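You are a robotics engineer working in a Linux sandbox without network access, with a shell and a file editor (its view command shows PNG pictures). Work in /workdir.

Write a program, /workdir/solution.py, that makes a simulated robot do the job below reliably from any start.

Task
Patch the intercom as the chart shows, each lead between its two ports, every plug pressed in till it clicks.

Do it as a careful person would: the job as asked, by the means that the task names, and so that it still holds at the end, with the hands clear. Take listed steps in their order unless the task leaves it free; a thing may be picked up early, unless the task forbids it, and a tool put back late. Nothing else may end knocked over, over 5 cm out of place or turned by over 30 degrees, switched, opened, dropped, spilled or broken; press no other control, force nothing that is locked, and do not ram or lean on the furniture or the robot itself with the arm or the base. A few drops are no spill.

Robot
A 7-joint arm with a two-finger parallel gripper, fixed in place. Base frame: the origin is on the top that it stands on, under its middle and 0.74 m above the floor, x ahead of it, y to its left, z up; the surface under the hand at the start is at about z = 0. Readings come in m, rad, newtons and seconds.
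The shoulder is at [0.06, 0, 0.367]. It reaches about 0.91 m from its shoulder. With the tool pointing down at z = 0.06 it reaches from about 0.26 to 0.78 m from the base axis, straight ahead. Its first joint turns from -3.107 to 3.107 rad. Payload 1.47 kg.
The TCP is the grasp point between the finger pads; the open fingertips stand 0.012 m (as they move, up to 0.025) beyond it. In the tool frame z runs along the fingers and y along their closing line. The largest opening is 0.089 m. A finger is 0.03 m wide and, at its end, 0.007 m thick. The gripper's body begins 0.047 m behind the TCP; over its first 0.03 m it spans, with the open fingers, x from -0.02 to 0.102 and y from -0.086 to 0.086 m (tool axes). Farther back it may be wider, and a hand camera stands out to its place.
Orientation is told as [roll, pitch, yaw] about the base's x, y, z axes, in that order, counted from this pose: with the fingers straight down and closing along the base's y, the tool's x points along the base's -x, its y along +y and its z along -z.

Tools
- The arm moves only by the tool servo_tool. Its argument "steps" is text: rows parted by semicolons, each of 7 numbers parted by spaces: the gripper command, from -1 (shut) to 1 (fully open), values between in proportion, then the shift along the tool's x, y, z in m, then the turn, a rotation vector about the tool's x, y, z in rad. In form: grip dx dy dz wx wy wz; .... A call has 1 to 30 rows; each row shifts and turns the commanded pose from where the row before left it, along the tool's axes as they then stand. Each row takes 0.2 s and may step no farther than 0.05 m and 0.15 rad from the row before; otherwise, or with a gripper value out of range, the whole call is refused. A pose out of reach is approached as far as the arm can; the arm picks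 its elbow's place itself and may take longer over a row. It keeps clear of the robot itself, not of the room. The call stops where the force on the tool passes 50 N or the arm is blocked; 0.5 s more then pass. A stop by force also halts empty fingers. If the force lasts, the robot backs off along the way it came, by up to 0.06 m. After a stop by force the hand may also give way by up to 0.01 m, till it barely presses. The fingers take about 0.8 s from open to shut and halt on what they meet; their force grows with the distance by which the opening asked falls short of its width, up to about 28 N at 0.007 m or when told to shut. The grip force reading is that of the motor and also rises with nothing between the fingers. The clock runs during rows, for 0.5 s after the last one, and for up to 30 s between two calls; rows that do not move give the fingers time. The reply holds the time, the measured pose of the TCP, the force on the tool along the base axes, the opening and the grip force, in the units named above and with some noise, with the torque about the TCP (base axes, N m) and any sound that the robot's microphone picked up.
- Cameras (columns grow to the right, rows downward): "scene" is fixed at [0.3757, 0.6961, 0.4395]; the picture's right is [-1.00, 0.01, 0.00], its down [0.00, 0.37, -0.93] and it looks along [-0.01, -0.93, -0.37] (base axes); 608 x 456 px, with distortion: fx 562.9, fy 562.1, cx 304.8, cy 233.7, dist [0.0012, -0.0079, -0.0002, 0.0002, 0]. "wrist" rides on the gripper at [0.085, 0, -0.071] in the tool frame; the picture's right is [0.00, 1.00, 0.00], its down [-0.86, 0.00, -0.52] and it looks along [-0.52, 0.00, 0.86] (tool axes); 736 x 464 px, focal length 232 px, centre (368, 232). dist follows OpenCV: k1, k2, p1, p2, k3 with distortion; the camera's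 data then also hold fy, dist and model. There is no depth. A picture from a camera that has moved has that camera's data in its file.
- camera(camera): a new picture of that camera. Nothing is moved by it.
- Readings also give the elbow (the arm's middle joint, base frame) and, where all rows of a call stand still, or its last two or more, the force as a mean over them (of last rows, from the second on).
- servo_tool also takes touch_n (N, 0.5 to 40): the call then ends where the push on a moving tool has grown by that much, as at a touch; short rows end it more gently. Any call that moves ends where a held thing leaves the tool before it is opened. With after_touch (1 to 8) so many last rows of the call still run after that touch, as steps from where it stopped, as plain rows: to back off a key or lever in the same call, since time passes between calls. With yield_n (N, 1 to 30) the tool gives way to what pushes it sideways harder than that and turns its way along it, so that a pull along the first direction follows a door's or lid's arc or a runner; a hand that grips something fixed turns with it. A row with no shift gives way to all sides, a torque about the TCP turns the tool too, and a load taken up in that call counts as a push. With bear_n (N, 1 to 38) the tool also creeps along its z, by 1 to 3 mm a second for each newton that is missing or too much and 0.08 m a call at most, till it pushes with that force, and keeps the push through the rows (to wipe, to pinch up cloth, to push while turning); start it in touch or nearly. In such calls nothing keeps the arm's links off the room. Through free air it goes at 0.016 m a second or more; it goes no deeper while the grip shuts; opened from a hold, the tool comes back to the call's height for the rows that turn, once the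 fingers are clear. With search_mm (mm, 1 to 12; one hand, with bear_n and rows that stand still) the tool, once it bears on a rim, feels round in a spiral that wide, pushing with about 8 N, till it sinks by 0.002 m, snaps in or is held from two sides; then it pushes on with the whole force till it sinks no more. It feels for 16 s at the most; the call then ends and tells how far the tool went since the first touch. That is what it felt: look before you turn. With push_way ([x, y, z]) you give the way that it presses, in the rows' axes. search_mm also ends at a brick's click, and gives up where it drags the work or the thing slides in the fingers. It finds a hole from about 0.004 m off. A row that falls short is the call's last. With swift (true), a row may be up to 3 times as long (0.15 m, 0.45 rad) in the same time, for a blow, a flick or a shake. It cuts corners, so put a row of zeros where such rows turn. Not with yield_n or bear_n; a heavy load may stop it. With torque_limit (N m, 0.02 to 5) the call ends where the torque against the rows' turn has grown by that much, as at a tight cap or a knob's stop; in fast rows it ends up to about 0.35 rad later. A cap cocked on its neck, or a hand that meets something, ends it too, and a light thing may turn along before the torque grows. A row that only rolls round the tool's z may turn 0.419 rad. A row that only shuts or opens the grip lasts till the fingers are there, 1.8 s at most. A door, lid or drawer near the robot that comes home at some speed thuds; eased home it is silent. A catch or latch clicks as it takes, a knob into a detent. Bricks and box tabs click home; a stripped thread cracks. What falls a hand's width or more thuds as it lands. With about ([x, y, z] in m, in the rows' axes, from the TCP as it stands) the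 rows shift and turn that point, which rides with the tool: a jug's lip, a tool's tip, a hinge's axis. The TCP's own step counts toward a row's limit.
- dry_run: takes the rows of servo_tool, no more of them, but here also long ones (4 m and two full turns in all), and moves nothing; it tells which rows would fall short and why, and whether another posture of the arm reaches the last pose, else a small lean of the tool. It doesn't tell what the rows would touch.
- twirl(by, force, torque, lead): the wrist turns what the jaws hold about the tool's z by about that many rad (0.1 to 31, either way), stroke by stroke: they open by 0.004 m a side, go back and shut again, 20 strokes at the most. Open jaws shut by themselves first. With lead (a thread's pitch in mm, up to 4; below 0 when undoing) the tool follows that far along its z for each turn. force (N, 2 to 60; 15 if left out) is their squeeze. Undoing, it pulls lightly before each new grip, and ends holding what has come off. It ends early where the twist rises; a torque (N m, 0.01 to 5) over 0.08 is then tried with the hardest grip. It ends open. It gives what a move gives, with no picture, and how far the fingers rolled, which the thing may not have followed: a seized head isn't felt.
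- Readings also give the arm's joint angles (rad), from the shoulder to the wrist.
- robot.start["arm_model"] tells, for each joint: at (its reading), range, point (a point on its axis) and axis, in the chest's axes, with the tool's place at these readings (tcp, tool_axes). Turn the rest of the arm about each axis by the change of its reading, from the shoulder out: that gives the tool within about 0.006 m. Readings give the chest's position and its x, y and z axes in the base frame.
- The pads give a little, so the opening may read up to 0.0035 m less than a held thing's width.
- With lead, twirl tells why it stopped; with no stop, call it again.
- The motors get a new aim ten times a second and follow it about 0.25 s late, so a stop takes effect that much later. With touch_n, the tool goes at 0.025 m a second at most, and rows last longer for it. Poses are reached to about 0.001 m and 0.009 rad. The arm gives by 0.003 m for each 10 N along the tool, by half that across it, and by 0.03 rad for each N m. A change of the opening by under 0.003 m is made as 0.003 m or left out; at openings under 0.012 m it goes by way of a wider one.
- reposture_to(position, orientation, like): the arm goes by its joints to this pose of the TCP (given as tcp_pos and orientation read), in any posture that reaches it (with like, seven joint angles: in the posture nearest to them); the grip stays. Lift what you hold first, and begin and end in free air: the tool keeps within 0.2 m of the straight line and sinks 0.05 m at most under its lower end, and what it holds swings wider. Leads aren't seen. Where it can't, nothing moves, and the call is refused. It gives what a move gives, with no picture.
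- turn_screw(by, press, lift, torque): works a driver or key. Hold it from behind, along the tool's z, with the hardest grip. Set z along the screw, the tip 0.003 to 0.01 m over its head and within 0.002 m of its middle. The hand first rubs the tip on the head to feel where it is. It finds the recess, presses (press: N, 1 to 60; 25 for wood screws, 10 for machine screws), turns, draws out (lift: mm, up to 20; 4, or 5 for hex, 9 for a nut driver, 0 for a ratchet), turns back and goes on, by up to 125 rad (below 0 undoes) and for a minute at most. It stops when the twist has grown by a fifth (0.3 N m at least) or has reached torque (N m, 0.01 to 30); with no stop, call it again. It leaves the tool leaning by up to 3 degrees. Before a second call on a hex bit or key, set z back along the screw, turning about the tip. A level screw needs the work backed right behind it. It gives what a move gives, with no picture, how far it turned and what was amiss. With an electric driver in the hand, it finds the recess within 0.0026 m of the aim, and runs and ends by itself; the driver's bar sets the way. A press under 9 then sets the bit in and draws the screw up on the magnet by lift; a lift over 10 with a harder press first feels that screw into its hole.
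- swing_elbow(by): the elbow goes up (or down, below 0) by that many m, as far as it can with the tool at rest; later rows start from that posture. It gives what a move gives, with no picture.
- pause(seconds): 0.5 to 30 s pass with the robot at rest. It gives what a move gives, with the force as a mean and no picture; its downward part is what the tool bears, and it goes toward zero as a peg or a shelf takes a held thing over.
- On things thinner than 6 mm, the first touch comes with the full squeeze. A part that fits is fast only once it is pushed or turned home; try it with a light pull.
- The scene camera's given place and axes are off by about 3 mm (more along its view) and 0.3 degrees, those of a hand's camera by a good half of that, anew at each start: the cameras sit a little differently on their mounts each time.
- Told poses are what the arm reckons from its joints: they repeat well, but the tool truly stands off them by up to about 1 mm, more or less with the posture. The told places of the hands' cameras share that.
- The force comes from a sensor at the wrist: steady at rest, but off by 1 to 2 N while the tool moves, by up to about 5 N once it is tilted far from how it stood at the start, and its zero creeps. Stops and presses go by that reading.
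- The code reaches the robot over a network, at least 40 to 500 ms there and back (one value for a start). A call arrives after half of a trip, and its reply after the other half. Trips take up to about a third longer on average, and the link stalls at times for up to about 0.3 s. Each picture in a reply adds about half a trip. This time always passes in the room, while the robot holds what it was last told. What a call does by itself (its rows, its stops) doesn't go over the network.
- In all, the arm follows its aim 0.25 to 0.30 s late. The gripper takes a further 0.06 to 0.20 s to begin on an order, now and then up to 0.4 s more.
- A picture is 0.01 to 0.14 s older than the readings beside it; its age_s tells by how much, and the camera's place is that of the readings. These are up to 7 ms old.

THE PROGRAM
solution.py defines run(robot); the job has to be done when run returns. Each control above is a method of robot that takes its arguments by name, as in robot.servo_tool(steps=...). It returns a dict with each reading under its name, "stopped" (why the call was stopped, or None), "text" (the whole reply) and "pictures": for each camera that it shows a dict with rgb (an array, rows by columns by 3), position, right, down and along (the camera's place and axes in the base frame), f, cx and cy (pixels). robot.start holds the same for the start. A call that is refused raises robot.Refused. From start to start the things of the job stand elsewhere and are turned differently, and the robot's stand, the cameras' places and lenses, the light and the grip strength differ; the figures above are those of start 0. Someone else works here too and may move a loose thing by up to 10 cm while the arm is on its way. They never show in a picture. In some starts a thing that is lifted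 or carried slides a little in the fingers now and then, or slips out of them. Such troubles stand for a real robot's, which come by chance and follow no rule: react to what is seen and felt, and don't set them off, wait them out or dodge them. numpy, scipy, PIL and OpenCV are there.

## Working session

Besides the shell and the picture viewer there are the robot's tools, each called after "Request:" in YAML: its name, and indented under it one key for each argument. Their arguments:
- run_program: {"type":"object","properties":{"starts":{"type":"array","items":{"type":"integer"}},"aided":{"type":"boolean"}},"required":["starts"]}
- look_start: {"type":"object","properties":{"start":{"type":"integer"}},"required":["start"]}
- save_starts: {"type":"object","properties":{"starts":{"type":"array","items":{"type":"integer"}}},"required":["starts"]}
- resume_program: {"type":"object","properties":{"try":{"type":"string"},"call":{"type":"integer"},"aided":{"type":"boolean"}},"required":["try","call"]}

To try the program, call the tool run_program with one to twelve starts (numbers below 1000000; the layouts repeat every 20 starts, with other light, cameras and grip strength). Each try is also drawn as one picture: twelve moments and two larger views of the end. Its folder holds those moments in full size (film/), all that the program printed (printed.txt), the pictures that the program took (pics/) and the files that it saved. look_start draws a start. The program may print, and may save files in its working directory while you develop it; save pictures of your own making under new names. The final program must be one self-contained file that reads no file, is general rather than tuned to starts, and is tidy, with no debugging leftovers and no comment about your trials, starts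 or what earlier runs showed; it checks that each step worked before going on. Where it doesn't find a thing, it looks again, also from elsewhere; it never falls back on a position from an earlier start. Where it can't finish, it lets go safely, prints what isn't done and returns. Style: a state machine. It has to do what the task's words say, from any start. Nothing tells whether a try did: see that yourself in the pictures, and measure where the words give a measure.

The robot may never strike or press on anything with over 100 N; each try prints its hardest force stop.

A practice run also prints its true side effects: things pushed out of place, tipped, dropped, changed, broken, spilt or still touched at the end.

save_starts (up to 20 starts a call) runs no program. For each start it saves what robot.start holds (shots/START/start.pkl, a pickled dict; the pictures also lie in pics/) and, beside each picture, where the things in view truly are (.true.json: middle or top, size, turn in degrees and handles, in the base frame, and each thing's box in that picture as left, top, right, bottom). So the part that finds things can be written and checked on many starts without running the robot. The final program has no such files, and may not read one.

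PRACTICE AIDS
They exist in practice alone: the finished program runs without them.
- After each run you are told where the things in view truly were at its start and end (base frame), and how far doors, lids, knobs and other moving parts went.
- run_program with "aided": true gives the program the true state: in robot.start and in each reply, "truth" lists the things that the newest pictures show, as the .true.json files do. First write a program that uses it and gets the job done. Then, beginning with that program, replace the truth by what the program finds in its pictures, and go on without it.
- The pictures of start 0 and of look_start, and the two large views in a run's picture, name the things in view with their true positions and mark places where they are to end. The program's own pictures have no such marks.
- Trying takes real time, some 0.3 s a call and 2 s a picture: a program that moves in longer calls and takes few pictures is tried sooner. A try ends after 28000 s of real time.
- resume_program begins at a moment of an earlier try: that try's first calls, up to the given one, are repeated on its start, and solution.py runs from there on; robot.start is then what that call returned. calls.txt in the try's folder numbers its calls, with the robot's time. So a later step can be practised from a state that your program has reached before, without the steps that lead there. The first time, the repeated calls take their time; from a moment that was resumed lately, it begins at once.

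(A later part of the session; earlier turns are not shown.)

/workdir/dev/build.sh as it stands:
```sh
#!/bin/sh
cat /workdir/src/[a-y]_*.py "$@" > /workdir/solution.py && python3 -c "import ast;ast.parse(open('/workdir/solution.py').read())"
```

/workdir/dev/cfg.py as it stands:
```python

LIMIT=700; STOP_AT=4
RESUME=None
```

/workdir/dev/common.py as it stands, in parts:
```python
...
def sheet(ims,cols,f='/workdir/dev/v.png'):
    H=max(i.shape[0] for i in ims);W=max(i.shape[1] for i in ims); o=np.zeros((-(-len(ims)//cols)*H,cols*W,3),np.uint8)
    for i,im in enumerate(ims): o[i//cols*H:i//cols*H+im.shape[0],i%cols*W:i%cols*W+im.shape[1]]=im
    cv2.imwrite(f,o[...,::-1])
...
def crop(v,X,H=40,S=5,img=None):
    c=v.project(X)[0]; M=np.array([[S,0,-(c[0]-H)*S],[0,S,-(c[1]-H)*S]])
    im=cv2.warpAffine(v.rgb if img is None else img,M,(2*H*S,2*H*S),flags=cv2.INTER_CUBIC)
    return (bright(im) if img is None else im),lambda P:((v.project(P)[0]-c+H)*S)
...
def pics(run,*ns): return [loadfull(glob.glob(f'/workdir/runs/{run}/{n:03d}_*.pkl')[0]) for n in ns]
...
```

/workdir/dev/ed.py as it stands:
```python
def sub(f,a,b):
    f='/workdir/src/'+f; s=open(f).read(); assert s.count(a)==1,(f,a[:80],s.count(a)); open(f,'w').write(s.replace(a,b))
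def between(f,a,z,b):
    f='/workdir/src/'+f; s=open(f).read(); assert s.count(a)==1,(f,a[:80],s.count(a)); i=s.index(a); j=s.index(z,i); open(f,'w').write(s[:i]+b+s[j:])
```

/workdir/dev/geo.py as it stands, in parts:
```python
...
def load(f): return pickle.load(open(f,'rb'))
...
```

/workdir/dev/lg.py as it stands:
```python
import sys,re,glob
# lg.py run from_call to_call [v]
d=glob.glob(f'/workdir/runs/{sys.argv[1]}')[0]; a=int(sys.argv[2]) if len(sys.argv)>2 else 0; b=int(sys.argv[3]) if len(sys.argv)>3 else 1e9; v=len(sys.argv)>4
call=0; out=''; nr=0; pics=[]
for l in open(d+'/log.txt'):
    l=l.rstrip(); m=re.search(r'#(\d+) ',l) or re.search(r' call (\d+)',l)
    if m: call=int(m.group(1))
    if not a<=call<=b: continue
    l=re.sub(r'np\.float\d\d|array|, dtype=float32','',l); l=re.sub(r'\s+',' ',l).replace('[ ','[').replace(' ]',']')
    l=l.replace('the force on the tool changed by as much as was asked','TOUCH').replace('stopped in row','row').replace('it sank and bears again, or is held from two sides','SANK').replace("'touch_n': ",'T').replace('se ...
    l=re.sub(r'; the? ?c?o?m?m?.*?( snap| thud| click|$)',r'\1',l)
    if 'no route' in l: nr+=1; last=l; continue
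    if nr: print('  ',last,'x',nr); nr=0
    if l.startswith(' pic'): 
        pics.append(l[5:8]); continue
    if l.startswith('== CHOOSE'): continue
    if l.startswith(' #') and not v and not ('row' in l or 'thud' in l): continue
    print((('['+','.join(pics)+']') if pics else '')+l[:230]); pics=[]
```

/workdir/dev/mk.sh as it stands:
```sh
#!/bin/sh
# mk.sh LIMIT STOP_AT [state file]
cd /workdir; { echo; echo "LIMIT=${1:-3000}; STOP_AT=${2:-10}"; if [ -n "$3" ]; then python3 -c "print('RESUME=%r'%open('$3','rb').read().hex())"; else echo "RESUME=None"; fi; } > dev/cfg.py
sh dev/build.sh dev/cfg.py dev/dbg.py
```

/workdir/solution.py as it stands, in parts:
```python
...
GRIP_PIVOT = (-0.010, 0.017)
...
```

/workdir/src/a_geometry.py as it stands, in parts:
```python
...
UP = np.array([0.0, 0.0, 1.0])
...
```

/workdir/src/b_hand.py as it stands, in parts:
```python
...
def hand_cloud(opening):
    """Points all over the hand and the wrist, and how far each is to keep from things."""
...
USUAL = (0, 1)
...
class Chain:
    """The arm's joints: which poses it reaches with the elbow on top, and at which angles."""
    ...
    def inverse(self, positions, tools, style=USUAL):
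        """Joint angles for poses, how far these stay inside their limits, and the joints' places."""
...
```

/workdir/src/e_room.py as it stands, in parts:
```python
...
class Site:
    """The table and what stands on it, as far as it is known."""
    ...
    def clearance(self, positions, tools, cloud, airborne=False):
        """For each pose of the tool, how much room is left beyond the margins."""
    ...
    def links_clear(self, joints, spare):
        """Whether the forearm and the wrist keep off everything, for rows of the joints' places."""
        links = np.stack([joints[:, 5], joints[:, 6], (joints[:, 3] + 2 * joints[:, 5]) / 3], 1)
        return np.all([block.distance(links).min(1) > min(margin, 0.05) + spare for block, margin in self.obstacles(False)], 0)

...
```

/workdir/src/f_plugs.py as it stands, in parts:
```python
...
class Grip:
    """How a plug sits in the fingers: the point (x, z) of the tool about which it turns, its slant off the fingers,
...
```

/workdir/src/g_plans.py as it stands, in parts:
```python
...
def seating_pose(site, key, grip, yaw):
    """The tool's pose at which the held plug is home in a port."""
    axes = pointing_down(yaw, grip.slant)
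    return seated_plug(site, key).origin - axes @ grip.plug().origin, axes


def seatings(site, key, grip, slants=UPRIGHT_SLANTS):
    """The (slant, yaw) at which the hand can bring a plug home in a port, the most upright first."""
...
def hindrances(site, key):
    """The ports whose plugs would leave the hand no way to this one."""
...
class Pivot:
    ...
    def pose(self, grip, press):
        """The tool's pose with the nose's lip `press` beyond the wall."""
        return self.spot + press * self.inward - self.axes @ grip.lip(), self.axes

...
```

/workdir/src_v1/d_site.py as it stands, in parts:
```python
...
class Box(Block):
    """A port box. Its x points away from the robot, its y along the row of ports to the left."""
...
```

```bash
cd /workdir/dev; cat t_plan.py | head -20; python3 -c "
import pickle; s=pickle.load(open('sites.pkl','rb')); print(type(s), list(s)[:3] if isinstance(s,dict) else s[0]); print(s[0])"
```

```text
from common import *
cache='sites.pkl'
C=pickle.load(open(cache,'rb')) if os.path.exists(cache) else {}
for s in S12:
    V=[loadv(f'../runs/011_start{s}/o{i}.pkl') for i in range(4)]
    site=Site(Chain(pickle.load(open(f'../shots/{s}/start.pkl','rb'))))
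    if s not in C:
        site.boxes=find_boxes(V); room=site.boxes[0]
        P=room.point(grid([.012,.02],np.linspace(-.12,.12,20),[.015]))
        white=np.median(np.vstack([v.sample(v.rgb,P[None])[0][v.sample(v.clear,P[None])[0]>.99] for v in V]),0)
        for v in V: v.sort_colours(white)
        C[s]=([b.pose for b in site.boxes],white,find_chart(V,site.boxes[1])); pickle.dump(C,open(cache,'wb'))
    site.boxes=[Box(p,n) for p,n in zip(C[s][0],('room','exchange'))]; site.chart=C[s][2]
    for v in V: v.sort_colours(C[s][1])
    t=time.time(); g=Grip(GRIP_PIVOT,0,True)
    print(s,site.boxes[0].pose.round(2),'seat',[ (lambda o:(o[0][0] if o else None))(seatings(site,(b,i),g)) for b in (0,1) for i in range(5)],{i:[k[1] for k in h] for i in range(5) if (h:=hindrances(site,(0,i)))},round(time.time()-t,1))
    E=np.zeros((0,3)); out=[]
    for col in COLOURS:
        T={tuple(o.round(3)):(o,n) for v in V for o,n in true_plugs(v.truth,col)}
        sp=plug_spots(V,col,site); r=[]
<class 'dict'> [0, 1, 2]
([array([ 0.20955018, -0.14031516, -0.78547759]), array([ 0.30853727, -0.23931797, -0.78547759])], array([135.28906, 139.96094, 127.91699], dtype=float32), array([ 0.43012628, -0.23385426, -0.77362423]))
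```

```bash
cd /workdir/dev; cat > t_se.py <<'E'
from common import *
C=pickle.load(open('sites.pkl','rb'))
for s in C:
    site=Site(Chain(pickle.load(open(f'../shots/{s}/start.pkl','rb'))))
    site.boxes=[Box(p,n) for p,n in zip(C[s][0],('room','exchange'))]; site.chart=C[s][2]
    print(s,site.boxes[0].pose.round(2),*[' '.join((lambda o:(str(int(o[0][0]*100)) if o else '--'))(seatings(site,(b,i),Grip(GRIP_PIVOT,0,w))) for b in (0,1) for i in range(5))+' |' for w in (True,False)],{(b,i):[k[1] for k in h] for b in (0,1) for i in range(5) if (h:=hindrances(site,(b,i)))})
E
python3 t_se.py
```

```text
0 [ 0.21 -0.14 -0.79] 10 10 10 10 10 4 4 4 4 4 | 10 22 -- 28 10 4 4 4 4 4 | {}
1 [ 0.25  0.26 -0.01] 4 4 4 4 4 4 4 4 4 4 | 4 4 4 4 10 4 4 4 4 4 | {}
2 [ 0.28 -0.07 -0.79] 4 4 10 10 10 4 4 4 4 4 | 4 4 10 22 -- 4 4 4 4 4 | {}
3 [ 0.25 -0.15  0.02] 16 10 4 4 4 4 4 4 4 4 | 34 16 10 4 4 4 4 4 4 4 | {}
4 [ 0.25 -0.2  -0.01] 10 10 4 4 4 4 4 4 4 4 | 16 10 4 4 4 4 4 4 4 4 | {}
5 [0.25 0.15 0.01] 4 4 4 10 16 4 4 4 4 4 | 4 4 10 16 34 4 4 4 4 4 | {}
8 [ 0.43 -0.07  0.77] 4 4 4 4 4 4 4 4 4 4 | 4 4 4 4 4 4 4 4 4 4 | {}
9 [ 0.2 -0.1 -0. ] 34 34 28 16 10 4 4 4 4 4 | -- -- 34 16 4 4 4 4 4 4 | {(0, 0): [0, 1], (0, 1): [0, 1, 2], (0, 2): [2], (1, 0): [1, 0]}
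10 [ 0.25 -0.05  0.  ] 16 16 16 10 10 4 4 4 4 4 | 34 -- 34 16 10 4 4 4 4 4 | {}
13 [ 0.15 -0.3   0.  ] 16 4 4 4 4 4 4 4 4 4 | 10 4 4 4 4 4 4 4 4 4 | {}
17 [0.2  0.1  0.01] 10 16 28 34 34 4 4 4 4 4 | 4 16 -- -- -- 4 4 4 4 4 | {(0, 2): [2], (0, 3): [2, 3, 4], (0, 4): [3, 4]}
19 [ 0.43 -0.07  0.77] 4 4 4 4 4 4 4 4 4 4 | 4 4 4 4 4 4 4 4 4 4 | {}
```

```bash
cd /workdir/dev; cat > t_se2.py <<'E'
from common import *
C=pickle.load(open('sites.pkl','rb'))
for s,i in ((9,0),(9,1),(17,4),(10,1)):
    site=Site(Chain(pickle.load(open(f'../shots/{s}/start.pkl','rb'))))
    site.boxes=[Box(p,n) for p,n in zip(C[s][0],('room','exchange'))]; site.chart=C[s][2]
    for sl in (.04,.1,.16,.22,.28,.34):
      row=f'{s} {i} {sl}'
      for yaw in (0,np.pi):
        P,T=seating_pose(site,(0,i),Grip(GRIP_PIVOT,sl,True),site.boxes[0].pose[2]+yaw)
        Ps=P+np.array([-.006,.04,.12])[:,None]*UP; Ts=np.tile(T,(3,1,1))
        for st in (USUAL,(.55,1),(-.55,1)):
          a,room,pt=site.chain.inverse(Ps,Ts,st)
          row+=f' | {room.min():.2f} J2 {a[:,1].min():.1f} J4 {a[:,3].max():.2f} J7 {a[0,6]:.1f} r6 {np.linalg.norm((pt[:,5]-site.chain.foot)[:,:2],axis=1).min():.3f}' if st==USUAL else f' {room.min():.2f}'
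        row+=f' cl {site.clearance(Ps[1:],Ts[1:],hand_cloud(.024)).min():.3f}'
      print(row)
E
python3 t_se2.py
```

```text
9 0 0.04 | -0.44 J2 -1.2 J4 3.32 J7 0.0 r6 0.088 -0.51 -0.51 cl 0.026 | -1.13 J2 -1.9 J4 3.53 J7 -3.1 r6 0.041 -1.16 -1.16 cl -0.061
9 0 0.1 | -0.29 J2 -1.0 J4 3.26 J7 0.0 r6 0.104 -0.37 -0.37 cl 0.032 | -1.56 J2 -2.3 J4 3.56 J7 -3.1 r6 0.025 -1.54 -1.54 cl -0.066
9 0 0.16 | -0.16 J2 -0.9 J4 3.21 J7 -0.0 r6 0.120 -0.24 -0.24 cl 0.038 | -2.36 J2 -3.1 J4 3.54 J7 -3.1 r6 0.010 -2.35 -2.34 cl -0.068
9 0 0.22 | -0.05 J2 -0.8 J4 3.15 J7 0.0 r6 0.136 -0.13 -0.13 cl 0.044 | -1.33 J2 -3.5 J4 3.56 J7 -3.1 r6 0.004 -1.00 -1.00 cl -0.068
9 0 0.28 | 0.06 J2 -0.7 J4 3.10 J7 0.0 r6 0.152 -0.02 -0.02 cl 0.044 | -1.60 J2 -3.6 J4 3.54 J7 -3.1 r6 0.019 -1.00 -1.00 cl -0.075
9 0 0.34 | 0.12 J2 -0.6 J4 3.04 J7 0.0 r6 0.169 0.08 0.08 cl 0.043 | -1.83 J2 -4.4 J4 3.66 J7 -3.1 r6 0.032 -2.52 -2.52 cl -0.093
9 1 0.04 | -0.36 J2 -1.1 J4 3.30 J7 -0.4 r6 0.095 -0.44 -0.44 cl 0.030 | -0.94 J2 -1.7 J4 3.53 J7 2.8 r6 0.051 -1.00 -1.00 cl -0.037
9 1 0.1 | -0.23 J2 -1.0 J4 3.24 J7 0.3 r6 0.110 -0.31 -0.31 cl 0.036 | -1.26 J2 -2.0 J4 3.57 J7 2.7 r6 0.037 -1.29 -1.27 cl -0.038
9 1 0.16 | -0.11 J2 -0.9 J4 3.19 J7 0.0 r6 0.126 -0.19 -0.19 cl 0.042 | -1.77 J2 -2.5 J4 3.72 J7 2.6 r6 0.023 -1.73 -1.75 cl -0.038
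9 1 0.22 | -0.01 J2 -0.8 J4 3.13 J7 -0.0 r6 0.142 -0.09 -0.09 cl 0.045 | -1.00 J2 -3.0 J4 3.54 J7 0.0 r6 0.015 -1.00 -1.23 cl -0.040
9 1 0.28 | 0.08 J2 -0.7 J4 3.08 J7 -0.0 r6 0.158 0.01 0.01 cl 0.044 | -1.00 J2 -3.2 J4 3.53 J7 -0.0 r6 0.005 -1.00 -2.22 cl -0.053
9 1 0.34 | 0.14 J2 -0.6 J4 3.02 J7 -0.0 r6 0.174 0.10 0.11 cl 0.043 | -2.21 J2 -3.0 J4 3.45 J7 -0.0 r6 0.054 -1.00 -2.22 cl -0.062
17 4 0.04 | -0.45 J2 -1.2 J4 3.33 J7 -0.0 r6 0.087 -0.52 -0.52 cl 0.025 | -1.15 J2 -1.9 J4 3.52 J7 3.1 r6 0.040 -1.18 -1.18 cl -0.062
17 4 0.1 | -0.30 J2 -1.0 J4 3.27 J7 -0.0 r6 0.103 -0.38 -0.38 cl 0.031 | -1.58 J2 -2.3 J4 3.56 J7 3.1 r6 0.024 -1.56 -1.56 cl -0.067
17 4 0.16 | -0.17 J2 -0.9 J4 3.21 J7 0.0 r6 0.119 -0.25 -0.25 cl 0.037 | -2.38 J2 -3.1 J4 3.54 J7 3.1 r6 0.009 -2.37 -2.37 cl -0.068
17 4 0.22 | -0.05 J2 -0.8 J4 3.15 J7 0.0 r6 0.135 -0.14 -0.14 cl 0.043 | -1.34 J2 -3.5 J4 3.56 J7 3.1 r6 0.005 -1.00 -1.00 cl -0.069
17 4 0.28 | 0.05 J2 -0.7 J4 3.10 J7 0.0 r6 0.152 -0.03 -0.03 cl 0.044 | -1.61 J2 -3.6 J4 3.54 J7 3.1 r6 0.019 -1.00 -1.00 cl -0.076
17 4 0.34 | 0.11 J2 -0.6 J4 3.04 J7 0.0 r6 0.168 0.07 0.07 cl 0.043 | -1.84 J2 -4.1 J4 3.66 J7 3.1 r6 0.033 -2.51 -2.51 cl -0.094
10 1 0.04 | -0.05 J2 -0.8 J4 3.15 J7 0.0 r6 0.137 -0.10 -0.10 cl 0.050 | -0.40 J2 -1.1 J4 3.31 J7 -3.1 r6 0.090 -0.46 -0.46 cl -0.013
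10 1 0.1 | 0.06 J2 -0.7 J4 3.09 J7 0.0 r6 0.153 -0.01 -0.01 cl 0.048 | -0.57 J2 -1.3 J4 3.37 J7 -3.1 r6 0.074 -0.62 -0.62 cl -0.018
10 1 0.16 | 0.12 J2 -0.6 J4 3.04 J7 0.0 r6 0.169 0.08 0.08 cl 0.047 | -0.80 J2 -1.5 J4 3.42 J7 -3.1 r6 0.059 -0.82 -0.82 cl -0.023
10 1 0.22 | 0.17 J2 -0.5 J4 2.99 J7 0.0 r6 0.185 0.16 0.16 cl 0.045 | -1.19 J2 -1.9 J4 3.47 J7 -3.1 r6 0.045 -1.17 -1.17 cl -0.028
10 1 0.28 | 0.23 J2 -0.4 J4 2.93 J7 0.0 r6 0.202 0.23 0.23 cl 0.044 | -1.10 J2 -2.6 J4 3.54 J7 -3.1 r6 0.031 -1.17 -1.16 cl -0.032
10 1 0.34 | 0.28 J2 -0.4 J4 2.88 J7 0.0 r6 0.218 0.28 0.28 cl 0.043 | -1.34 J2 -2.4 J4 3.51 J7 -3.1 r6 0.017 -1.44 -1.00 cl -0.044
```

```bash
cd /workdir/dev; sed -i 's/min(margin, 0.05) + spare/min(margin, 0.035) + spare/' ../src/e_room.py; python3 t_se.py | egrep '^(9|17|10) '; cd ..; sh dev/mk.sh 2400 10
```

```text
9 [ 0.2 -0.1 -0. ] 28 28 22 10 10 4 4 4 4 4 | -- -- 28 10 4 4 4 4 4 4 | {(0, 0): [0], (0, 1): [1], (0, 2): [2], (1, 0): [1, 0]}
10 [ 0.25 -0.05  0.  ] 10 10 10 10 10 4 4 4 4 4 | 22 -- 28 10 10 4 4 4 4 4 | {}
17 [0.2  0.1  0.01] 10 10 22 28 28 4 4 4 4 4 | 4 10 -- -- -- 4 4 4 4 4 | {(0, 2): [2], (0, 3): [3], (0, 4): [4]}
```

Request:
run_program:
  starts: [4,7,1,9]
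  aided: true

```text
start 4: the program ran to its end; ended at 1516 s after 670 calls; force stops 0; side effects: ic green lead a is still touched; ic green lead is still touched; picture: runs/018_start4/film.png
truly, at the start (base frame, m): red patch lead middle [0.437, 0.109, 0.003]; red plug middle [0.332, 0.159, 0.007], turned -105.0 degrees; red plug middle [0.321, 0.118, 0.007], turned -105.0 degrees; blue patch lead middle [0.438, -0.399, 0.003]; blue plug middle [0.32, -0.407, 0.007], turned -57.0 degrees; blue plug middle [0.343, -0.442, 0.007], turned -57.0 degrees; yellow patch lead middle [0.338, 0.049, 0.003]; yellow plug middle [0.223, 0.067, 0.007], turned -89.0 degrees; yellow plug middle [0.224, 0.025, 0.007], turned -89.0 degrees; green patch lead middle [0.267, -0.588, 0.003]; green plug middle [0.178, -0.513, 0.007], turned -119.0 degrees; green plug middle [0.157, -0.55, 0.007], turned -119.0 degrees; orange patch lead middle [0.487, 0.282, 0.003]; orange plug middle [0.37, 0.284, 0.007], turned -81.0 degrees; orange plug middle [0.377, 0.243, 0.007], turned -81.0 degrees; patch chart middle [0.602, -0.238, 0.133], turned -86.0 degrees
truly, at the end (base frame, m): red patch lead middle [0.299, -0.107, 0.084]; red plug middle [0.25, -0.2, 0.042], turned -90.0 degrees; red plug middle [0.39, -0.1, 0.067], turned -90.0 degrees; blue patch lead middle [0.327, -0.359, 0.047]; blue plug middle [0.308, -0.295, 0.008], turned -17.0 degrees; blue plug middle [0.251, -0.3, 0.044], turned 90.0 degrees; yellow patch lead middle [0.348, -0.149, 0.09]; yellow plug middle [0.25, -0.101, 0.043], turned 90.0 degrees; yellow plug middle [0.39, -0.2, 0.067], turned 90.0 degrees; green patch lead middle [0.31, -0.311, 0.165]; green plug middle [0.389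, -0.348, 0.09], turned -90.0 degrees; green plug middle [0.25, -0.25, 0.042], turned 90.0 degrees; orange patch lead middle [0.487, 0.282, 0.003]; orange plug middle [0.37, 0.284, 0.007], turned -81.0 degrees; orange plug middle [0.377, 0.243, 0.007], turned -81.0 degrees; patch chart middle [0.602, -0.238, 0.133], turned -86.0 degrees
BMCCCC Y0:fgssbwpR Y1:f Y1:fgm Y1:fgd Y1:fgssbwpR B0:fgssbwpRI Y1:fgssbwpR B1:fgm B1:fgm B1:fgm B1:fgm B1:fgm B1:fgm R1:fgssbwpR R0:fgssbwpR G0:fgssbwpR G1:fgsd G1:fgm G1:fgss | seated 6 t 1516 real 2470 Counter({'snap': 7, 'pop': 1})

start 7: the program ran to its end; ended at 1243 s after 625 calls; force stops 0; side effects: ic orange lead b is still touched; ic orange lead is still touched; picture: runs/018_start7/film.png
truly, at the start (base frame, m): red patch lead middle [0.49, 0.131, 0.004]; red plug middle [0.376, 0.157, 0.007], turned -92.0 degrees; red plug middle [0.374, 0.115, 0.007], turned -92.0 degrees; blue patch lead middle [0.404, -0.497, 0.003]; blue plug middle [0.289, -0.477, 0.007], turned -90.0 degrees; blue plug middle [0.289, -0.519, 0.007], turned -90.0 degrees; yellow patch lead middle [0.338, 0.034, 0.003]; yellow plug middle [0.221, 0.041, 0.007], turned -83.0 degrees; yellow plug middle [0.226, -0.001, 0.007], turned -83.0 degrees; green patch lead middle [0.272, -0.533, 0.003]; green plug middle [0.157, -0.525, 0.007], turned -50.0 degrees; green plug middle [0.184, -0.557, 0.007], turned -50.0 degrees; orange patch lead middle [0.383, 0.158, 0.018]; orange plug middle [0.289, 0.172, 0.007], turned -103.0 degrees; orange plug middle [0.279, 0.131, 0.007], turned -103.0 degrees
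truly, at the end (base frame, m): red patch lead middle [0.321, -0.196, 0.104]; red plug middle [0.25, -0.249, 0.043], turned 90.0 degrees; red plug middle [0.39, -0.15, 0.069], turned -89.0 degrees; blue patch lead middle [0.3, -0.252, 0.076]; blue plug middle [0.25, -0.349, 0.042], turned 90.0 degrees; blue plug middle [0.39, -0.201, 0.068], turned -90.0 degrees; yellow patch lead middle [0.352, -0.165, 0.097]; yellow plug middle [0.25, -0.149, 0.042], turned 90.0 degrees; yellow plug middle [0.39, -0.249, 0.067], turned -90.0 degrees; green patch lead middle [0.354, -0.29, 0.078]; green plug middle [0.25, -0.3, 0.042], turned 90.0 degrees; green plug middle [0.39, -0.299, 0.067], turned -90.0 degrees; orange patch lead middle [0.315, -0.285, 0.105]; orange plug middle [0.25, -0.2, 0.042], turned -91.0 degrees; orange plug middle [0.372, -0.4, 0.089], turned -90.0 degrees; patch chart middle [0.611, -0.183, 0.133], turned -90.0 degrees
BMCCCC Y0:fgssbwpR Y1:fgm Y1:fgssbwpR B0:fgssbwpR B1:fgm B1:fgssbwwwpR G0:fgssbwwpR G1:fgssbwpR R1:fgssbwpR R0:fgssbwpR O0:fgssbwpR O1:fgm O1:fgss | seated 9 t 1243 real 2495 Counter({'snap': 9, 'thud': 1})

start 1: the program ran to its end; ended at 1341 s after 625 calls; force stops 0; side effects: none; picture: runs/018_start1/film.png
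truly, at the start (base frame, m): red patch lead middle [0.243, 0.538, 0.003]; red plug middle [0.126, 0.53, 0.007], turned -75.0 degrees; red plug middle [0.137, 0.489, 0.007], turned -75.0 degrees; blue patch lead middle [0.262, 0.087, 0.004]; blue plug middle [0.175, 0.072, 0.007], turned -52.0 degrees; yellow patch lead middle [0.45, 0.538, 0.003]; yellow plug middle [0.337, 0.506, 0.007], turned -64.0 degrees; yellow plug middle [0.355, 0.469, 0.007], turned -64.0 degrees; green patch lead middle [0.446, -0.074, 0.003]; green plug middle [0.326, -0.082, 0.007], turned -59.0 degrees; green plug middle [0.348, -0.118, 0.007], turned -59.0 degrees; orange patch lead middle [0.232, 0.647, 0.003]; orange plug middle [0.115, 0.636, 0.007], turned -74.0 degrees; orange plug middle [0.127, 0.596, 0.007], turned -74.0 degrees; patch chart middle [0.567, 0.161, 0.133], turned -92.0 degrees
truly, at the end (base frame, m): red patch lead middle [0.349, 0.25, 0.093]; red plug middle [0.39, 0.349, 0.067], turned -90.0 degrees; red plug middle [0.25, 0.25, 0.042], turned 88.0 degrees; blue patch lead middle [0.399, 0.137, 0.065]; yellow patch lead middle [0.301, 0.25, 0.068]; yellow plug middle [0.25, 0.35, 0.042], turned -91.0 degrees; green patch lead middle [0.336, 0.132, 0.061]; orange patch lead middle [0.191, 0.259, 0.045]; orange plug middle [0.197, 0.378, 0.008], turned 177.0 degrees; orange plug middle [0.25, 0.3, 0.042], turned 90.0 degrees
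BMC B0:fgm B0:fgm Y0:fgssbwpR Y1:fgssbwpR R1:fgssbwpR R0:f R0:fgsssssd R0:fgm R0:fgssbwpR G1:fgssbwwwsbwsbwpR G0:fg G0:fgm G0:fgm G0:f G0:f O0:fgssbwpR O1:fgm O1:f | seated 6 t 1340 real 2401 Counter({'snap': 6})

start 9: the program ran to its end; ended at 1044 s after 570 calls; force stops 0; side effects: ic blue lead a is still touched; ic blue lead is still touched; picture: runs/018_start9/film.png
truly, at the start (base frame, m): red patch lead middle [0.366, 0.204, 0.005]; red plug middle [0.248, 0.232, 0.007], turned -95.0 degrees; red plug middle [0.253, 0.18, 0.007], turned -90.0 degrees; blue patch lead middle [0.384, -0.334, 0.003]; blue plug middle [0.284, -0.287, 0.007], turned -78.0 degrees; blue plug middle [0.293, -0.329, 0.007], turned -78.0 degrees; yellow patch lead middle [0.366, 0.169, 0.005]; yellow plug middle [0.267, 0.103, 0.007], turned -48.0 degrees; yellow plug middle [0.3, 0.076, 0.007], turned -48.0 degrees; green patch lead middle [0.274, -0.362, 0.003]; green plug middle [0.182, -0.287, 0.007], turned -109.0 degrees; green plug middle [0.168, -0.327, 0.007], turned -109.0 degrees; orange patch lead middle [0.357, 0.279, 0.003]; orange plug middle [0.252, 0.331, 0.007], turned -106.0 degrees; orange plug middle [0.241, 0.291, 0.007], turned -106.0 degrees; patch chart middle [0.521, -0.177, 0.133], turned -80.0 degrees
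truly, at the end (base frame, m): red patch lead middle [0.215, -0.06, 0.041]; red plug middle [0.201, -0.1, 0.042], turned 90.0 degrees; blue patch lead middle [0.173, -0.143, 0.094]; blue plug middle [0.201, -0.201, 0.097], turned 91.0 degrees; blue plug middle [0.199, -0.203, 0.048], turned 90.0 degrees; yellow plug middle [0.26, 0.047, 0.007], turned 95.0 degrees; yellow plug middle [0.268, 0.027, 0.009], turned 118.0 degrees; green patch lead middle [0.266, -0.106, 0.068]; green plug middle [0.34, -0.15, 0.067], turned 90.0 degrees; green plug middle [0.2, -0.15, 0.042], turned 91.0 degrees; orange patch lead middle [0.392, -0.148, 0.048]; orange plug middle [0.34, -0.2, 0.067], turned 91.0 degrees; patch chart middle [0.521, -0.177, 0.133], turned -80.0 degrees
BMC B0:fgssbwwwwpV G0:fgm G0:fgssbwpR G1:fgm G1:fgssbwpR R0:fgsssbwpR Y1:f O1:fgssbwpR B0:fgssbwwwwpV Y1:f B0:fgd Y1:f B0:fgm B0:fgssbd | seated 4 t 1044 real 2426 Counter({'snap': 4})
```

```bash
cd /workdir; grep -n "^== " runs/018_start9/log.txt | awk '{print $2,$3,$7,$9,$11}' | grep -v CHOOSE | head -24 | tr '\n' ';'; echo; python3 dev/lg.py 018_start9 48 120 v | cut -c1-170
```

```text
FIND_BOXES None t real ;MEASURE_BOXES None t real ;READ_CHART None t real ;FIND_PLUG blue 21 36 48;GRASP blue 27 45 60;STAND_UP blue 34 60 85;STAND_UP blue 63 106 187;BRING blue 63 106 187;SWEEP blue 66 115 209;SWEEP blue 72 123 230;SWEEP blue 76 129 246;SWEEP blue 82 139 270;PRESS blue 88 148 296;SHOVE blue 102 175 370;FIND_PLUG green 111 191 412;GRASP green 117 196 429;MOVE_LEAD green 123 213 469;FIND_PLUG green 132 233 524;GRASP green 138 239 542;STAND_UP green 145 254 586;STAND_UP green 164 293 706;BRING green 164 293 706;SWEEP green 167 302 727;PRESS green 173 310 747;
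 #48 t92 n2 [0.307 -0.242 0.087] F [-0.6 -11.7 -0.3] w 0.016 J 0.0 -0.3 -2.1
 #49 t93 n3 [0.307 -0.234 0.092] F [0.7 -8. -1.9] w 0.016 J 0.1 -0.3 -2.1
 #50 t94 n3 [0.307 -0.226 0.095] F [0.7 -6.5 -1.4] w 0.016 J 0.1 -0.3 -2.1
 #51 t95 n1 [0.307 -0.224 0.095] F [0. -7.7 -1.8] w 0.016 J 0.1 -0.3 -2.0
 #52 t96 n1 [0.307 -0.224 0.095] F [0.2 -8.5 -2.2] w 0.016 J 0.1 -0.3 -2.0
 #53 t97 n1 [0.307 -0.224 0.096] F [0.3 -8.1 -1.9] w 0.016 J 0.1 -0.3 -2.0
 #54 t97 n1 [0.307 -0.224 0.096] F [0.1 -7.9 -1.7] w 0.016 J 0.1 -0.3 -2.1
 #55 t98 n1 [0.307 -0.224 0.096] F [0.3 -7.8 -1.3] w 0.016 J 0.1 -0.3 -2.1
 #56 t99 n1 [0.307 -0.224 0.096] F [-0.2 -7.8 -0.2] w 0.016 J 0.1 -0.3 -2.0
 #57 t100 n1 [0.307 -0.224 0.096] F [-0.3 -8. 0.] w 0.016 J 0.1 -0.3 -2.0
 #58 t101 n1 [0.307 -0.224 0.096] F [-0.1 -8.1 -0.1] w 0.016 J 0.1 -0.3 -2.0
 #59 t102 n1 [0.307 -0.224 0.096] F [-0.4 -8.1 -0.5] w 0.016 J 0.1 -0.3 -2.0
 #60 t102 n1 [0.307 -0.224 0.096] F [-0.3 -8.1 -0.5] w 0.016 J 0.1 -0.3 -2.0
 #61 t103 n1 [0.307 -0.224 0.096] F [-0.1 -8.2 -0.4] w 0.016 J 0.1 -0.3 -2.0
 #62 t104 n1 [0.307 -0.223 0.096] F [0.3 -8.5 -0.3] w 0.016 J 0.1 -0.3 -2.0
 turned 0.12
 #63 t106 n5 [0.307 -0.231 0.115] F [0.2 -0.1 -0.5] w 0.016 J 0.1 -0.2 -2.2
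== STAND_UP blue (0, 4) call 63 t 106 real 187
== BRING blue (0, 4) call 63 t 106 real 187
 #64 t113 n26 {T5} [0.224 -0.204 0.12] F [0. -0.3 -0.2] w 0.016 J 0.2 -0.2 -0.9
 #65 t114 n2 {T5} [0.217 -0.201 0.118] F [0.1 -0.3 -0.3] w 0.016 J 0.2 -0.1 -0.7
 #66 t115 n1 {T5} [0.217 -0.201 0.108] F [0.1 -0.2 -0.2] w 0.016 J 0.2 -0.2 -0.7
== SWEEP blue (0, 4) call 66 t 115 real 209
 #67 t116 n2 [0.217 -0.201 0.108] F [0.1 -0.1 -0.3] w 0.016 J 0.2 -0.2 -0.7
[013] #69 t118 n8 {T4} [0.234 -0.201 0.088] F [0.2 -0.2 -0.3] w 0.016 J 0.2 -0.3 -0.6
 #70 t120 n10 {T3} [0.234 -0.201 0.078] F [0.5 -0.2 0.7] w 0.016 J 0.2 -0.4 -0.5 row 7: TOUCH
 held [-12. 16.8] 0.12 seen [-12. 16.8] 0.02 true pv [-9.8 0.5 16.4] sl 0.05 tiperr [0.2 -0.6 0.4]
 #71 t121 n2 [0.234 -0.201 0.079] F [-0.3 -0.3 -0.2] w 0.016 J 0.2 -0.4 -0.5
 #72 t123 n12 {T5} [0.217 -0.202 0.081] F [1.6 -0.9 1.9] w 0.016 J 0.1 -0.4 -0.5 row 7: TOUCH
== SWEEP blue (0, 4) call 72 t 123 real 230
 #73 t125 n4 [0.218 -0.199 0.107] F [0.3 -0.4 -0.4] w 0.016 J 0.2 -0.2 -0.7
[014] #75 t127 n8 {T4} [0.217 -0.183 0.087] F [0.1 -0.2 -0.5] w 0.016 J 0.2 -0.3 -0.6
 #76 t129 n10 {T3} [0.217 -0.184 0.08] F [0.1 -0.2 -0.5] w 0.016 J 0.2 -0.4 -0.5 row 6: TOUCH
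 held [-11.8 18.4] 0.12 seen [-11.8 18.4] -0.08 true pv [-10.1 -0.1 17.2] sl 0.04 tiperr [0.9 0. 1.2]
== SWEEP blue (0, 4) call 76 t 129 real 246
 #77 t131 n5 [0.219 -0.199 0.108] F [0. -0.2 -0.5] w 0.016 J 0.2 -0.2 -0.7
[015] #79 t134 n8 {T4} [0.235 -0.199 0.089] F [-0.2 -0.1 -0.2] w 0.016 J 0.2 -0.3 -0.6
 #80 t136 n10 {T3} [0.234 -0.199 0.078] F [0.1 0.1 0.7] w 0.016 J 0.2 -0.4 -0.5 row 7: TOUCH
 held [-12. 16.9] 0.12 seen [-12. 16.9] 0.02 true pv [-10.4 -0.1 16.6] sl 0.05 tiperr [0.8 0.3 0.4]
 #81 t137 n2 [0.234 -0.201 0.079] F [0. -0.2 -0.4] w 0.016 J 0.2 -0.4 -0.5
 #82 t139 n12 {T5} [0.217 -0.202 0.081] F [1.3 -0.6 2.3] w 0.016 J 0.1 -0.4 -0.6 row 7: TOUCH
== SWEEP blue (0, 4) call 82 t 139 real 270
 #83 t140 n4 [0.218 -0.2 0.107] F [0.1 -0.4 -0.4] w 0.016 J 0.2 -0.2 -0.7
[016] #85 t142 n8 {T4} [0.218 -0.216 0.087] F [-0.1 -0.1 -0.2] w 0.016 J 0.1 -0.4 -0.6
 #86 t144 n10 {T3} [0.218 -0.215 0.078] F [0.3 -0.1 0.8] w 0.016 J 0.1 -0.4 -0.6 row 7: TOUCH
 held [-12. 16.9] 0.12 seen [-12. 16.9] -0.00 true pv [-10.6 0.1 16.7] sl 0.04 tiperr [1.2 -0.2 0.2]
 #87 t146 n2 [0.217 -0.216 0.08] F [-0.2 -0.2 -0.5] w 0.016 J 0.1 -0.4 -0.6
 #88 t148 n12 {T5} [0.217 -0.201 0.08] F [0.1 -0.2 -0.4] w 0.016 J 0.1 -0.4 -0.5
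== PRESS blue (0, 4) call 88 t 148 real 296
 #89 t150 n3 [0.217 -0.201 0.08] F [0.1 -0.2 -0.4] w 0.016 J 0.1 -0.4 -0.5
 #90 t151 n7 {T7} [0.217 -0.201 0.078] F [-0.2 -0.3 -0.4] w 0.016 J 0.1 -0.4 -0.5 row 3: TOUCH
 #91 t162 n3 {'bear_n': 12, 'search_mm': 4} [0.219 -0.198 0.07] F [-0.3 -0.2 0.3] w 0.016 J 0.0 -0.7 -0.3 row 3: SANK
 #92 t163 n3 [0.219 -0.198 0.07] F [-0.8 0.7 4.1] w 0.016 J 0.0 -0.7 -0.3
 #93 t164 n3 [0.22 -0.198 0.07] F [0.1 2. 11.1] w 0.016 J 0.0 -0.7 -0.3
 #94 t165 n3 [0.22 -0.197 0.07] F [-2.7 -1.5 12.6] w 0.016 J 0.0 -0.7 -0.3
 #95 t167 n3 [0.22 -0.198 0.07] F [1.9 3.7 21.] w 0.016 J 0.0 -0.7 -0.3
 #96 t168 n3 [0.22 -0.197 0.07] F [-3.1 -2.3 18.3] w 0.016 J 0.0 -0.7 -0.2
 #97 t169 n3 [0.22 -0.198 0.069] F [2.1 1.8 22.3] w 0.016 J 0.0 -0.7 -0.2
 #98 t170 n3 [0.22 -0.198 0.068] F [-0.7 0. 22.9] w 0.016 J 0.0 -0.7 -0.2
 #99 t171 n3 [0.22 -0.198 0.068] F [0.1 -0.1 25.2] w 0.016 J -0.0 -0.7 -0.2
 #100 t173 n3 [0.22 -0.198 0.066] F [-0.1 0. 26.2] w 0.016 J -0.0 -0.7 -0.2
 #101 t174 n3 [0.22 -0.198 0.066] F [-0.2 0.5 28.6] w 0.016 J -0.0 -0.7 -0.2
 #102 t175 n3 [0.219 -0.198 0.062] F [-0.8 -2.6 20.1] w 0.016 J -0.0 -0.8 -0.2
== SHOVE blue (0, 4) call 102 t 175 real 370
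 #103 t176 n2 [0.219 -0.198 0.062] F [-1.2 -1.1 0.6] w 0.016 J -0.0 -0.7 -0.2
 #104 t177 n1 [0.219 -0.198 0.062] F [-0.2 -0.2 -0.3] w 0.022 J -0.0 -0.7 -0.2
 #105 t179 n7 [0.215 -0.201 0.093] F [-0.2 0. -0.5] w 0.022 J 0.1 -0.3 -0.6
 #106 t180 n1 [0.215 -0.201 0.093] F [-0.3 0.3 -0.2] w 0.008 J 0.1 -0.3 -0.6
 #107 t185 n28 {T32} [0.216 -0.201 0.085] F [-1.2 1.4 4.3] w 0.0087 J 0.1 -0.3 -0.6 row 19: TOUCH
 #108 t186 n2 [0.214 -0.201 0.093] F [-0.1 -0.1 -0.8] w 0.008 J 0.1 -0.3 -0.6
 #109 t187 n1 [0.214 -0.201 0.093] F [-0.3 -0.1 -0.1] w 0.0239 J 0.1 -0.3 -0.6
 #110 t190 n2 {T5} [0.213 -0.2 0.153] F [-0.3 -0.2 -0.6] w 0.0239 J 0.0 -0.1 -0.8
 #111 t191 n1 [0.213 -0.2 0.153] F [-0.3 -0.1 -0.4] w 0.03 J 0.0 -0.1 -0.8
== FIND_PLUG green (0, 3) call 111 t 191 real 412
 #112 repost t192 n1 [0.223 -0.241 0.201] F [-0.3 0. -0.7] w 0.03 J -0.0 -0.2 -0.7
[017] #114 repost t194 n1 [0.093 -0.46 0.114] F [-0.3 0.3 -0.4] w 0.03 J -0.0 0.0 -1.5
[018] #116 repost t196 n1 [0.049 -0.218 0.093] F [-0.5 0.2 -0.2] w 0.03 J -0.1 0.8 -2.5
[019] plug [0.183 -0.287 0.007] nose [-0.95 0.3 0.04] x.up 0.21 err [-1.4 -0.1 0.7] 3deg [5.4 5.8 4.5] [3.2 4.3 3.4]
 plug [0.17 -0.328 0.013] nose [0.01 0.01 1.] x.up 0.01 err [-7.4 2.9 18.2] 89deg [3.4 3.5 3.3] [2. 2.6 2.2]
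 grasps 17 [(0.26, 0.7, 0.03, True, (-0.55, 1)), (0.31, 0.85, 0.03, True, (-0.55, 1))]
 grasps 0 []
== GRASP green (0, 3) call 117 t 196 real 429
 #118 repost t202 n1 [0.169 -0.24 0.101] F [-0.6 -0.2 -0.4] w 0.03 J -0.3 0.3 0.2
 #119 repost t206 n1 [0.226 -0.291 0.163] F [-0.3 -0.1 -0.5] w 0.03 J -0.6 -0.3 2.9
 #120 t208 n5 [0.224 -0.291 0.082] F [-0.8 -0.2 -0.5] w 0.03 J -0.5 -0.2 2.9
[020] shift [0.5 -1.]
```

View /workdir/runs/018_start9/film.png

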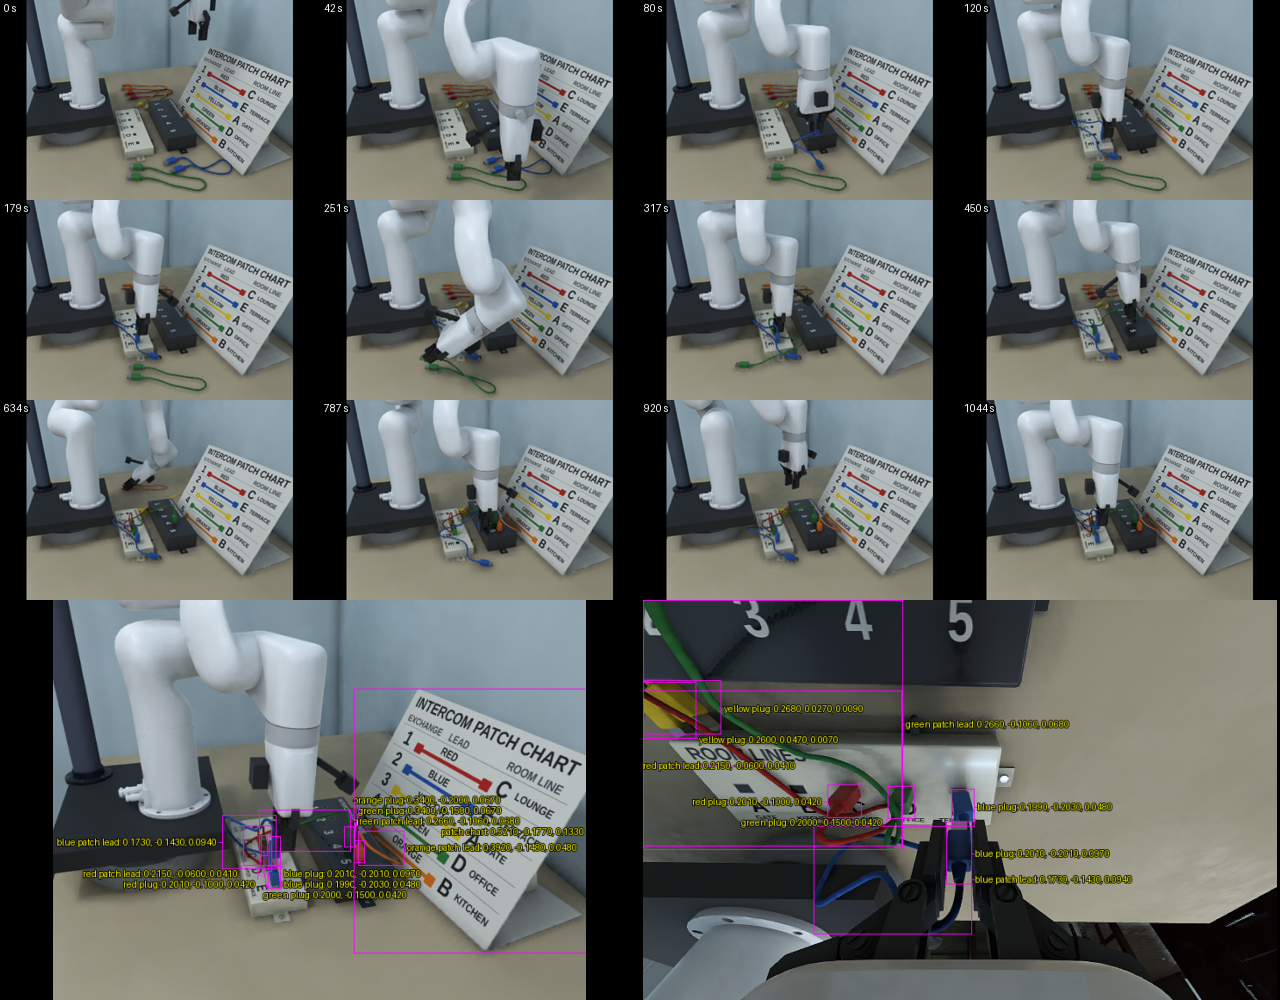

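```bash
cd /workdir/dev; cat > t_c.py <<'E'
from common import *
# t_c.py run x y z H cols n...
run=sys.argv[1]; X=np.array([float(a) for a in sys.argv[2:5]]); H=int(sys.argv[5]); cols=int(sys.argv[6]); ims=[]
for n,v in zip(sys.argv[7:],pics(run,*map(int,sys.argv[7:]))):
    im,pr=crop(v,X,H,max(1,180//H)); im=np.ascontiguousarray(im); cv2.putText(im,n,(4,16),0,.6,(255,0,255),2); ims.append(im)
sheet(ims,cols)
E
python3 t_c.py 018_start9 .2 -.2 .035 60 4 13 14 15 16 17 19 20; python3 lg.py 018_start9 120 420 | cut -c1-150 | grep -v "^ #.*TOUCH$" | head -90
```

```text
[020] shift [0.5 -1.]
== MOVE_LEAD green (0, 3) call 123 t 213 real 469
== FIND_PLUG green (0, 3) call 132 t 233 real 524
[021,022,023] plug [0.114 -0.271 0.007] nose [-0.94 0.35 0.] x.up 0.0 err [-0.8 -1. 0.] 0deg [5.4 5.9 5.2] [3.3 4.3 4.1]
 plug [0.103 -0.308 0.007] nose [-0.93 0.36 0.] x.up 0.0 err [0.4 -0.8 0.] 1deg [5.2 5.9 5.2] [3.2 4.5 4.]
 grasps 23 [(0.05, 0.7, 0.03, True, (-0.55, 1)), (0.1, 0.85, 0.03, True, (-0.55, 1))]
 grasps 25 [(0.05, 0.7, 0.03, True, (0, 1)), (0.1, 0.85, 0.03, True, (0, 1))]
== GRASP green (0, 3) call 138 t 239 real 542
[024] shift [1.6 -0.2]
== STAND_UP green (0, 3) call 145 t 254 real 586
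[025] held [-9.6 16.9] 0.7 seen [-9.3 17.3] 0.70 true pv [-9.1 0.3 17.5] sl 0.74 tiperr [-1.5 -0.5 0.2]
 wall [0.307 -0.234 0.045] grip [-8.9 17.2] 0.71 goal 0.1
 turned 0.1
== STAND_UP green (0, 3) call 164 t 293 real 706
== BRING green (0, 3) call 164 t 293 real 706
== SWEEP green (0, 3) call 167 t 302 real 727
[026] #171 t307 n10 {T3} [0.23 -0.15 0.08] F [-0.7 0.9 1.4] w 0.016 J 0.2 -0.3 -0.5 row 7: TOUCH
 held [-8.9 17.7] 0.1 seen [-8.9 17.7] -0.02 true pv [-9.2 0.1 18.1] sl 0.10 tiperr [0.4 -0.2 -0.4]
== PRESS green (0, 3) call 173 t 310 real 747
 #176 t316 n3 {'bear_n': 12, 'search_mm': 4} [0.214 -0.149 0.071] F [0. 0.5 2.7] w 0.016 J 0.2 -0.5 -0.3 row 3: SANK
== RELEASE green (0, 3) call 179 t 319 real 771
== FIND_PLUG green (1, 3) call 183 t 326 real 783
[027,028,029] plug [0.086 -0.25 0.008] nose [-0.96 0.29 -0.01] x.up 0.26 err [-2. -0.4 0.7] 4deg [5.3 5.9 4.4] [2.9 4.7 3.]
 grasps 0 []
 shifting 67 [(0.06, True), (0.09, True)]
== GRASP green (1, 3) call 190 t 334 real 800
[030] shift [-0.6 -0.8]
== MOVE_LEAD green (1, 3) call 194 t 343 real 814
== FIND_PLUG green (1, 3) call 202 t 364 real 852
[031,032,033] plug [0.089 -0.391 0.006] nose [-0.68 -0.73 0.02] x.up -0.01 err [-0.4 0.6 -0.7] 1deg [5.7 5.9 4.5] [3.1 4.4 2.9]
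 grasps 20 [(0.06, 0.7, 0.03, True, (0, -1)), (0.11, 0.85, 0.03, True, (0, 1))]
== GRASP green (1, 3) call 208 t 370 real 864
[034] shift [0.7 0.5]
== STAND_UP green (1, 3) call 218 t 391 real 901
[035] held [-10.9 16.6] 0.7 seen [-10.9 16.6] 0.70 true pv [-10.4 -0. 15.4] sl 0.68 tiperr [0. -0.1 0.8]
 wall [0.391 -0.188 0.045] grip [-12.3 16.6] 0.66 goal 0.04
 turned 0.06
== STAND_UP green (1, 3) call 240 t 435 real 1027
== BRING green (1, 3) call 240 t 435 real 1027
== SWEEP green (1, 3) call 242 t 442 real 1048
[036] #246 t448 n10 {T3} [0.324 -0.132 0.103] F [-0.4 0.3 0.5] w 0.016 J 0.2 0.2 2.5 row 7: TOUCH
 held [-12.4 15.8] 0.06 seen [-12.4 15.8] 0.14 true pv [-9.5 -0.5 15.2] sl 0.01 tiperr [-1.2 0.6 0.7]
== PRESS green (1, 3) call 248 t 450 real 1071
== RELEASE green (1, 3) call 259 t 464 real 1111
== FIND_PLUG red (0, 2) call 263 t 470 real 1127
[037,038,039] plug [0.248 0.232 0.007] nose [-1. 0.08 0.] x.up 0.0 err [-1.9 -0.2 0.] 0deg [5.9 5.3 4.8] [4.5 4.6 2.8]
 plug [0.254 0.179 0.007] nose [-1. -0.01 0.] x.up 0.0 err [-1.2 -0.6 0.] 0deg [5.9 5.1 4.2] [4.7 4.6 1.7]
 grasps 25 [(0.05, 0.7, 0.03, True, (0, 1)), (0.1, 0.85, 0.03, True, (0, 1))]
 grasps 25 [(0.05, 0.7, 0.03, True, (0.55, 1)), (0.1, 0.85, 0.03, True, (0.55, 1))]
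== GRASP red (0, 2) call 269 t 476 real 1145
[040] shift [1.3 -1.]
== STAND_UP red (0, 2) call 277 t 497 real 1193
[041] held [-10.6 17.1] 0.7 seen [-11.9 15.5] 0.70 true pv [-11.3 -0. 16.3] sl 0.73 tiperr [-0.3 0.3 1.4]
== STAND_UP red (0, 2) call 295 t 536 real 1326
[042] held [-11.9 15.5] 0.7 seen [-11.9 15.5] 0.70 true pv [-11.8 -0.2 16.4] sl 0.74 tiperr [-1.2 0.7 -0.1]
 wall [0.355 0.037 0.045] grip [-12.6 15.7] 0.68 goal 0.22
 turned 0.22
== STAND_UP red (0, 2) call 310 t 559 real 1402
== BRING red (0, 2) call 310 t 559 real 1402
== SWEEP red (0, 2) call 313 t 574 real 1449
[043] #317 t579 n10 {T3} [0.207 -0.112 0.076] F [-0.4 0.3 0.7] w 0.016 J -0.4 -0.5 -0.2 row 6: TOUCH
 held [-12.6 15.9] 0.22 seen [-12.6 15.9] 0.26 true pv [-10.3 -0.5 16.1] sl 0.20 tiperr [-1.6 0.6 -0.3]
== PRESS red (0, 2) call 319 t 582 real 1468
 #322 t590 n3 {'bear_n': 12, 'search_mm': 4} [0.219 -0.1 0.068] F [-0.9 0.6 1.] w 0.016 J -0.3 -0.3 -0.2 row 3: SANK
== RELEASE red (0, 2) call 328 t 597 real 1502
== FIND_PLUG yellow (1, 2) call 332 t 604 real 1514
[044,045,046] plug [0.263 0.046 0.013] nose [-0.98 0.02 -0.2] x.up 0.93 err [-0.4 -7.9 2.5] 52deg [4.4 5.8 5.8] [3.7 5.4 5.3]
 grasps 0 []
 shifting 0 []
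== FIND_PLUG orange (1, 4) call 339 t 614 real 1539
[047,048,049] plug [0.243 0.291 0.007] nose [-0.96 0.27 0.] x.up 0.0 err [-0.3 0.1 0.] 1deg [5.2 5.8 5.8] [3.6 4.6 5.]
 plug [0.253 0.331 0.007] nose [-0.96 0.26 0.] x.up 0.0 err [-0.7 0.2 0.] 1deg [5.3 5.6 5.9] [3.8 4.2 4.9]
 grasps 25 [(0.05, 0.7, 0.03, True, (0, 1)), (0.1, 0.85, 0.03, True, (0, 1))]
 grasps 25 [(0.05, 0.7, 0.03, True, (0, 1)), (0.1, 0.85, 0.03, True, (0, 1))]
== GRASP orange (1, 4) call 345 t 622 real 1558
[050] shift [1. -0.3]
== STAND_UP orange (1, 4) call 352 t 641 real 1601
[051] held [-10. 16.7] 0.7 seen [-9.6 17.1] 0.70 true pv [-9.6 -0.2 17.] sl 0.71 tiperr [-0.7 0.4 -0.]
 wall [0.342 -0.234 0.045] grip [-9.5 17.1] 0.7 goal 0.04
 turned 0.05
== STAND_UP orange (1, 4) call 371 t 692 real 1738
== BRING orange (1, 4) call 371 t 692 real 1738
== SWEEP orange (1, 4) call 375 t 704 real 1776
[052] #379 t710 n10 {T3} [0.371 -0.199 0.104] F [-1.2 0.4 1.1] w 0.016 J 0.0 -0.1 -0.5 row 8: TOUCH
 held [-9.5 16.8] 0.05 seen [-9.5 16.8] -0.03 true pv [-9.2 0. 16.8] sl 0.02 tiperr [0.8 -0.2 0.1]
== PRESS orange (1, 4) call 381 t 712 real 1806
 #384 t719 n3 {'bear_n': 12, 'search_mm': 4} [0.355 -0.2 0.097] F [-0.7 0.1 1.2] w 0.016 J -0.0 -0.1 -0.5 row 3: SANK
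== RELEASE orange (1, 4) call 391 t 728 real 1854
== FIND_PLUG blue (0, 4) call 395 t 734 real 1873
[053,054,055] plug [0.237 -0.258 0.013] nose [0.94 -0.18 -0.3] x.up 0.94 err [-0.3 0.9 1.6] 4deg [4.6 5.4 3.8] [3.2 4.9 2.8]
```

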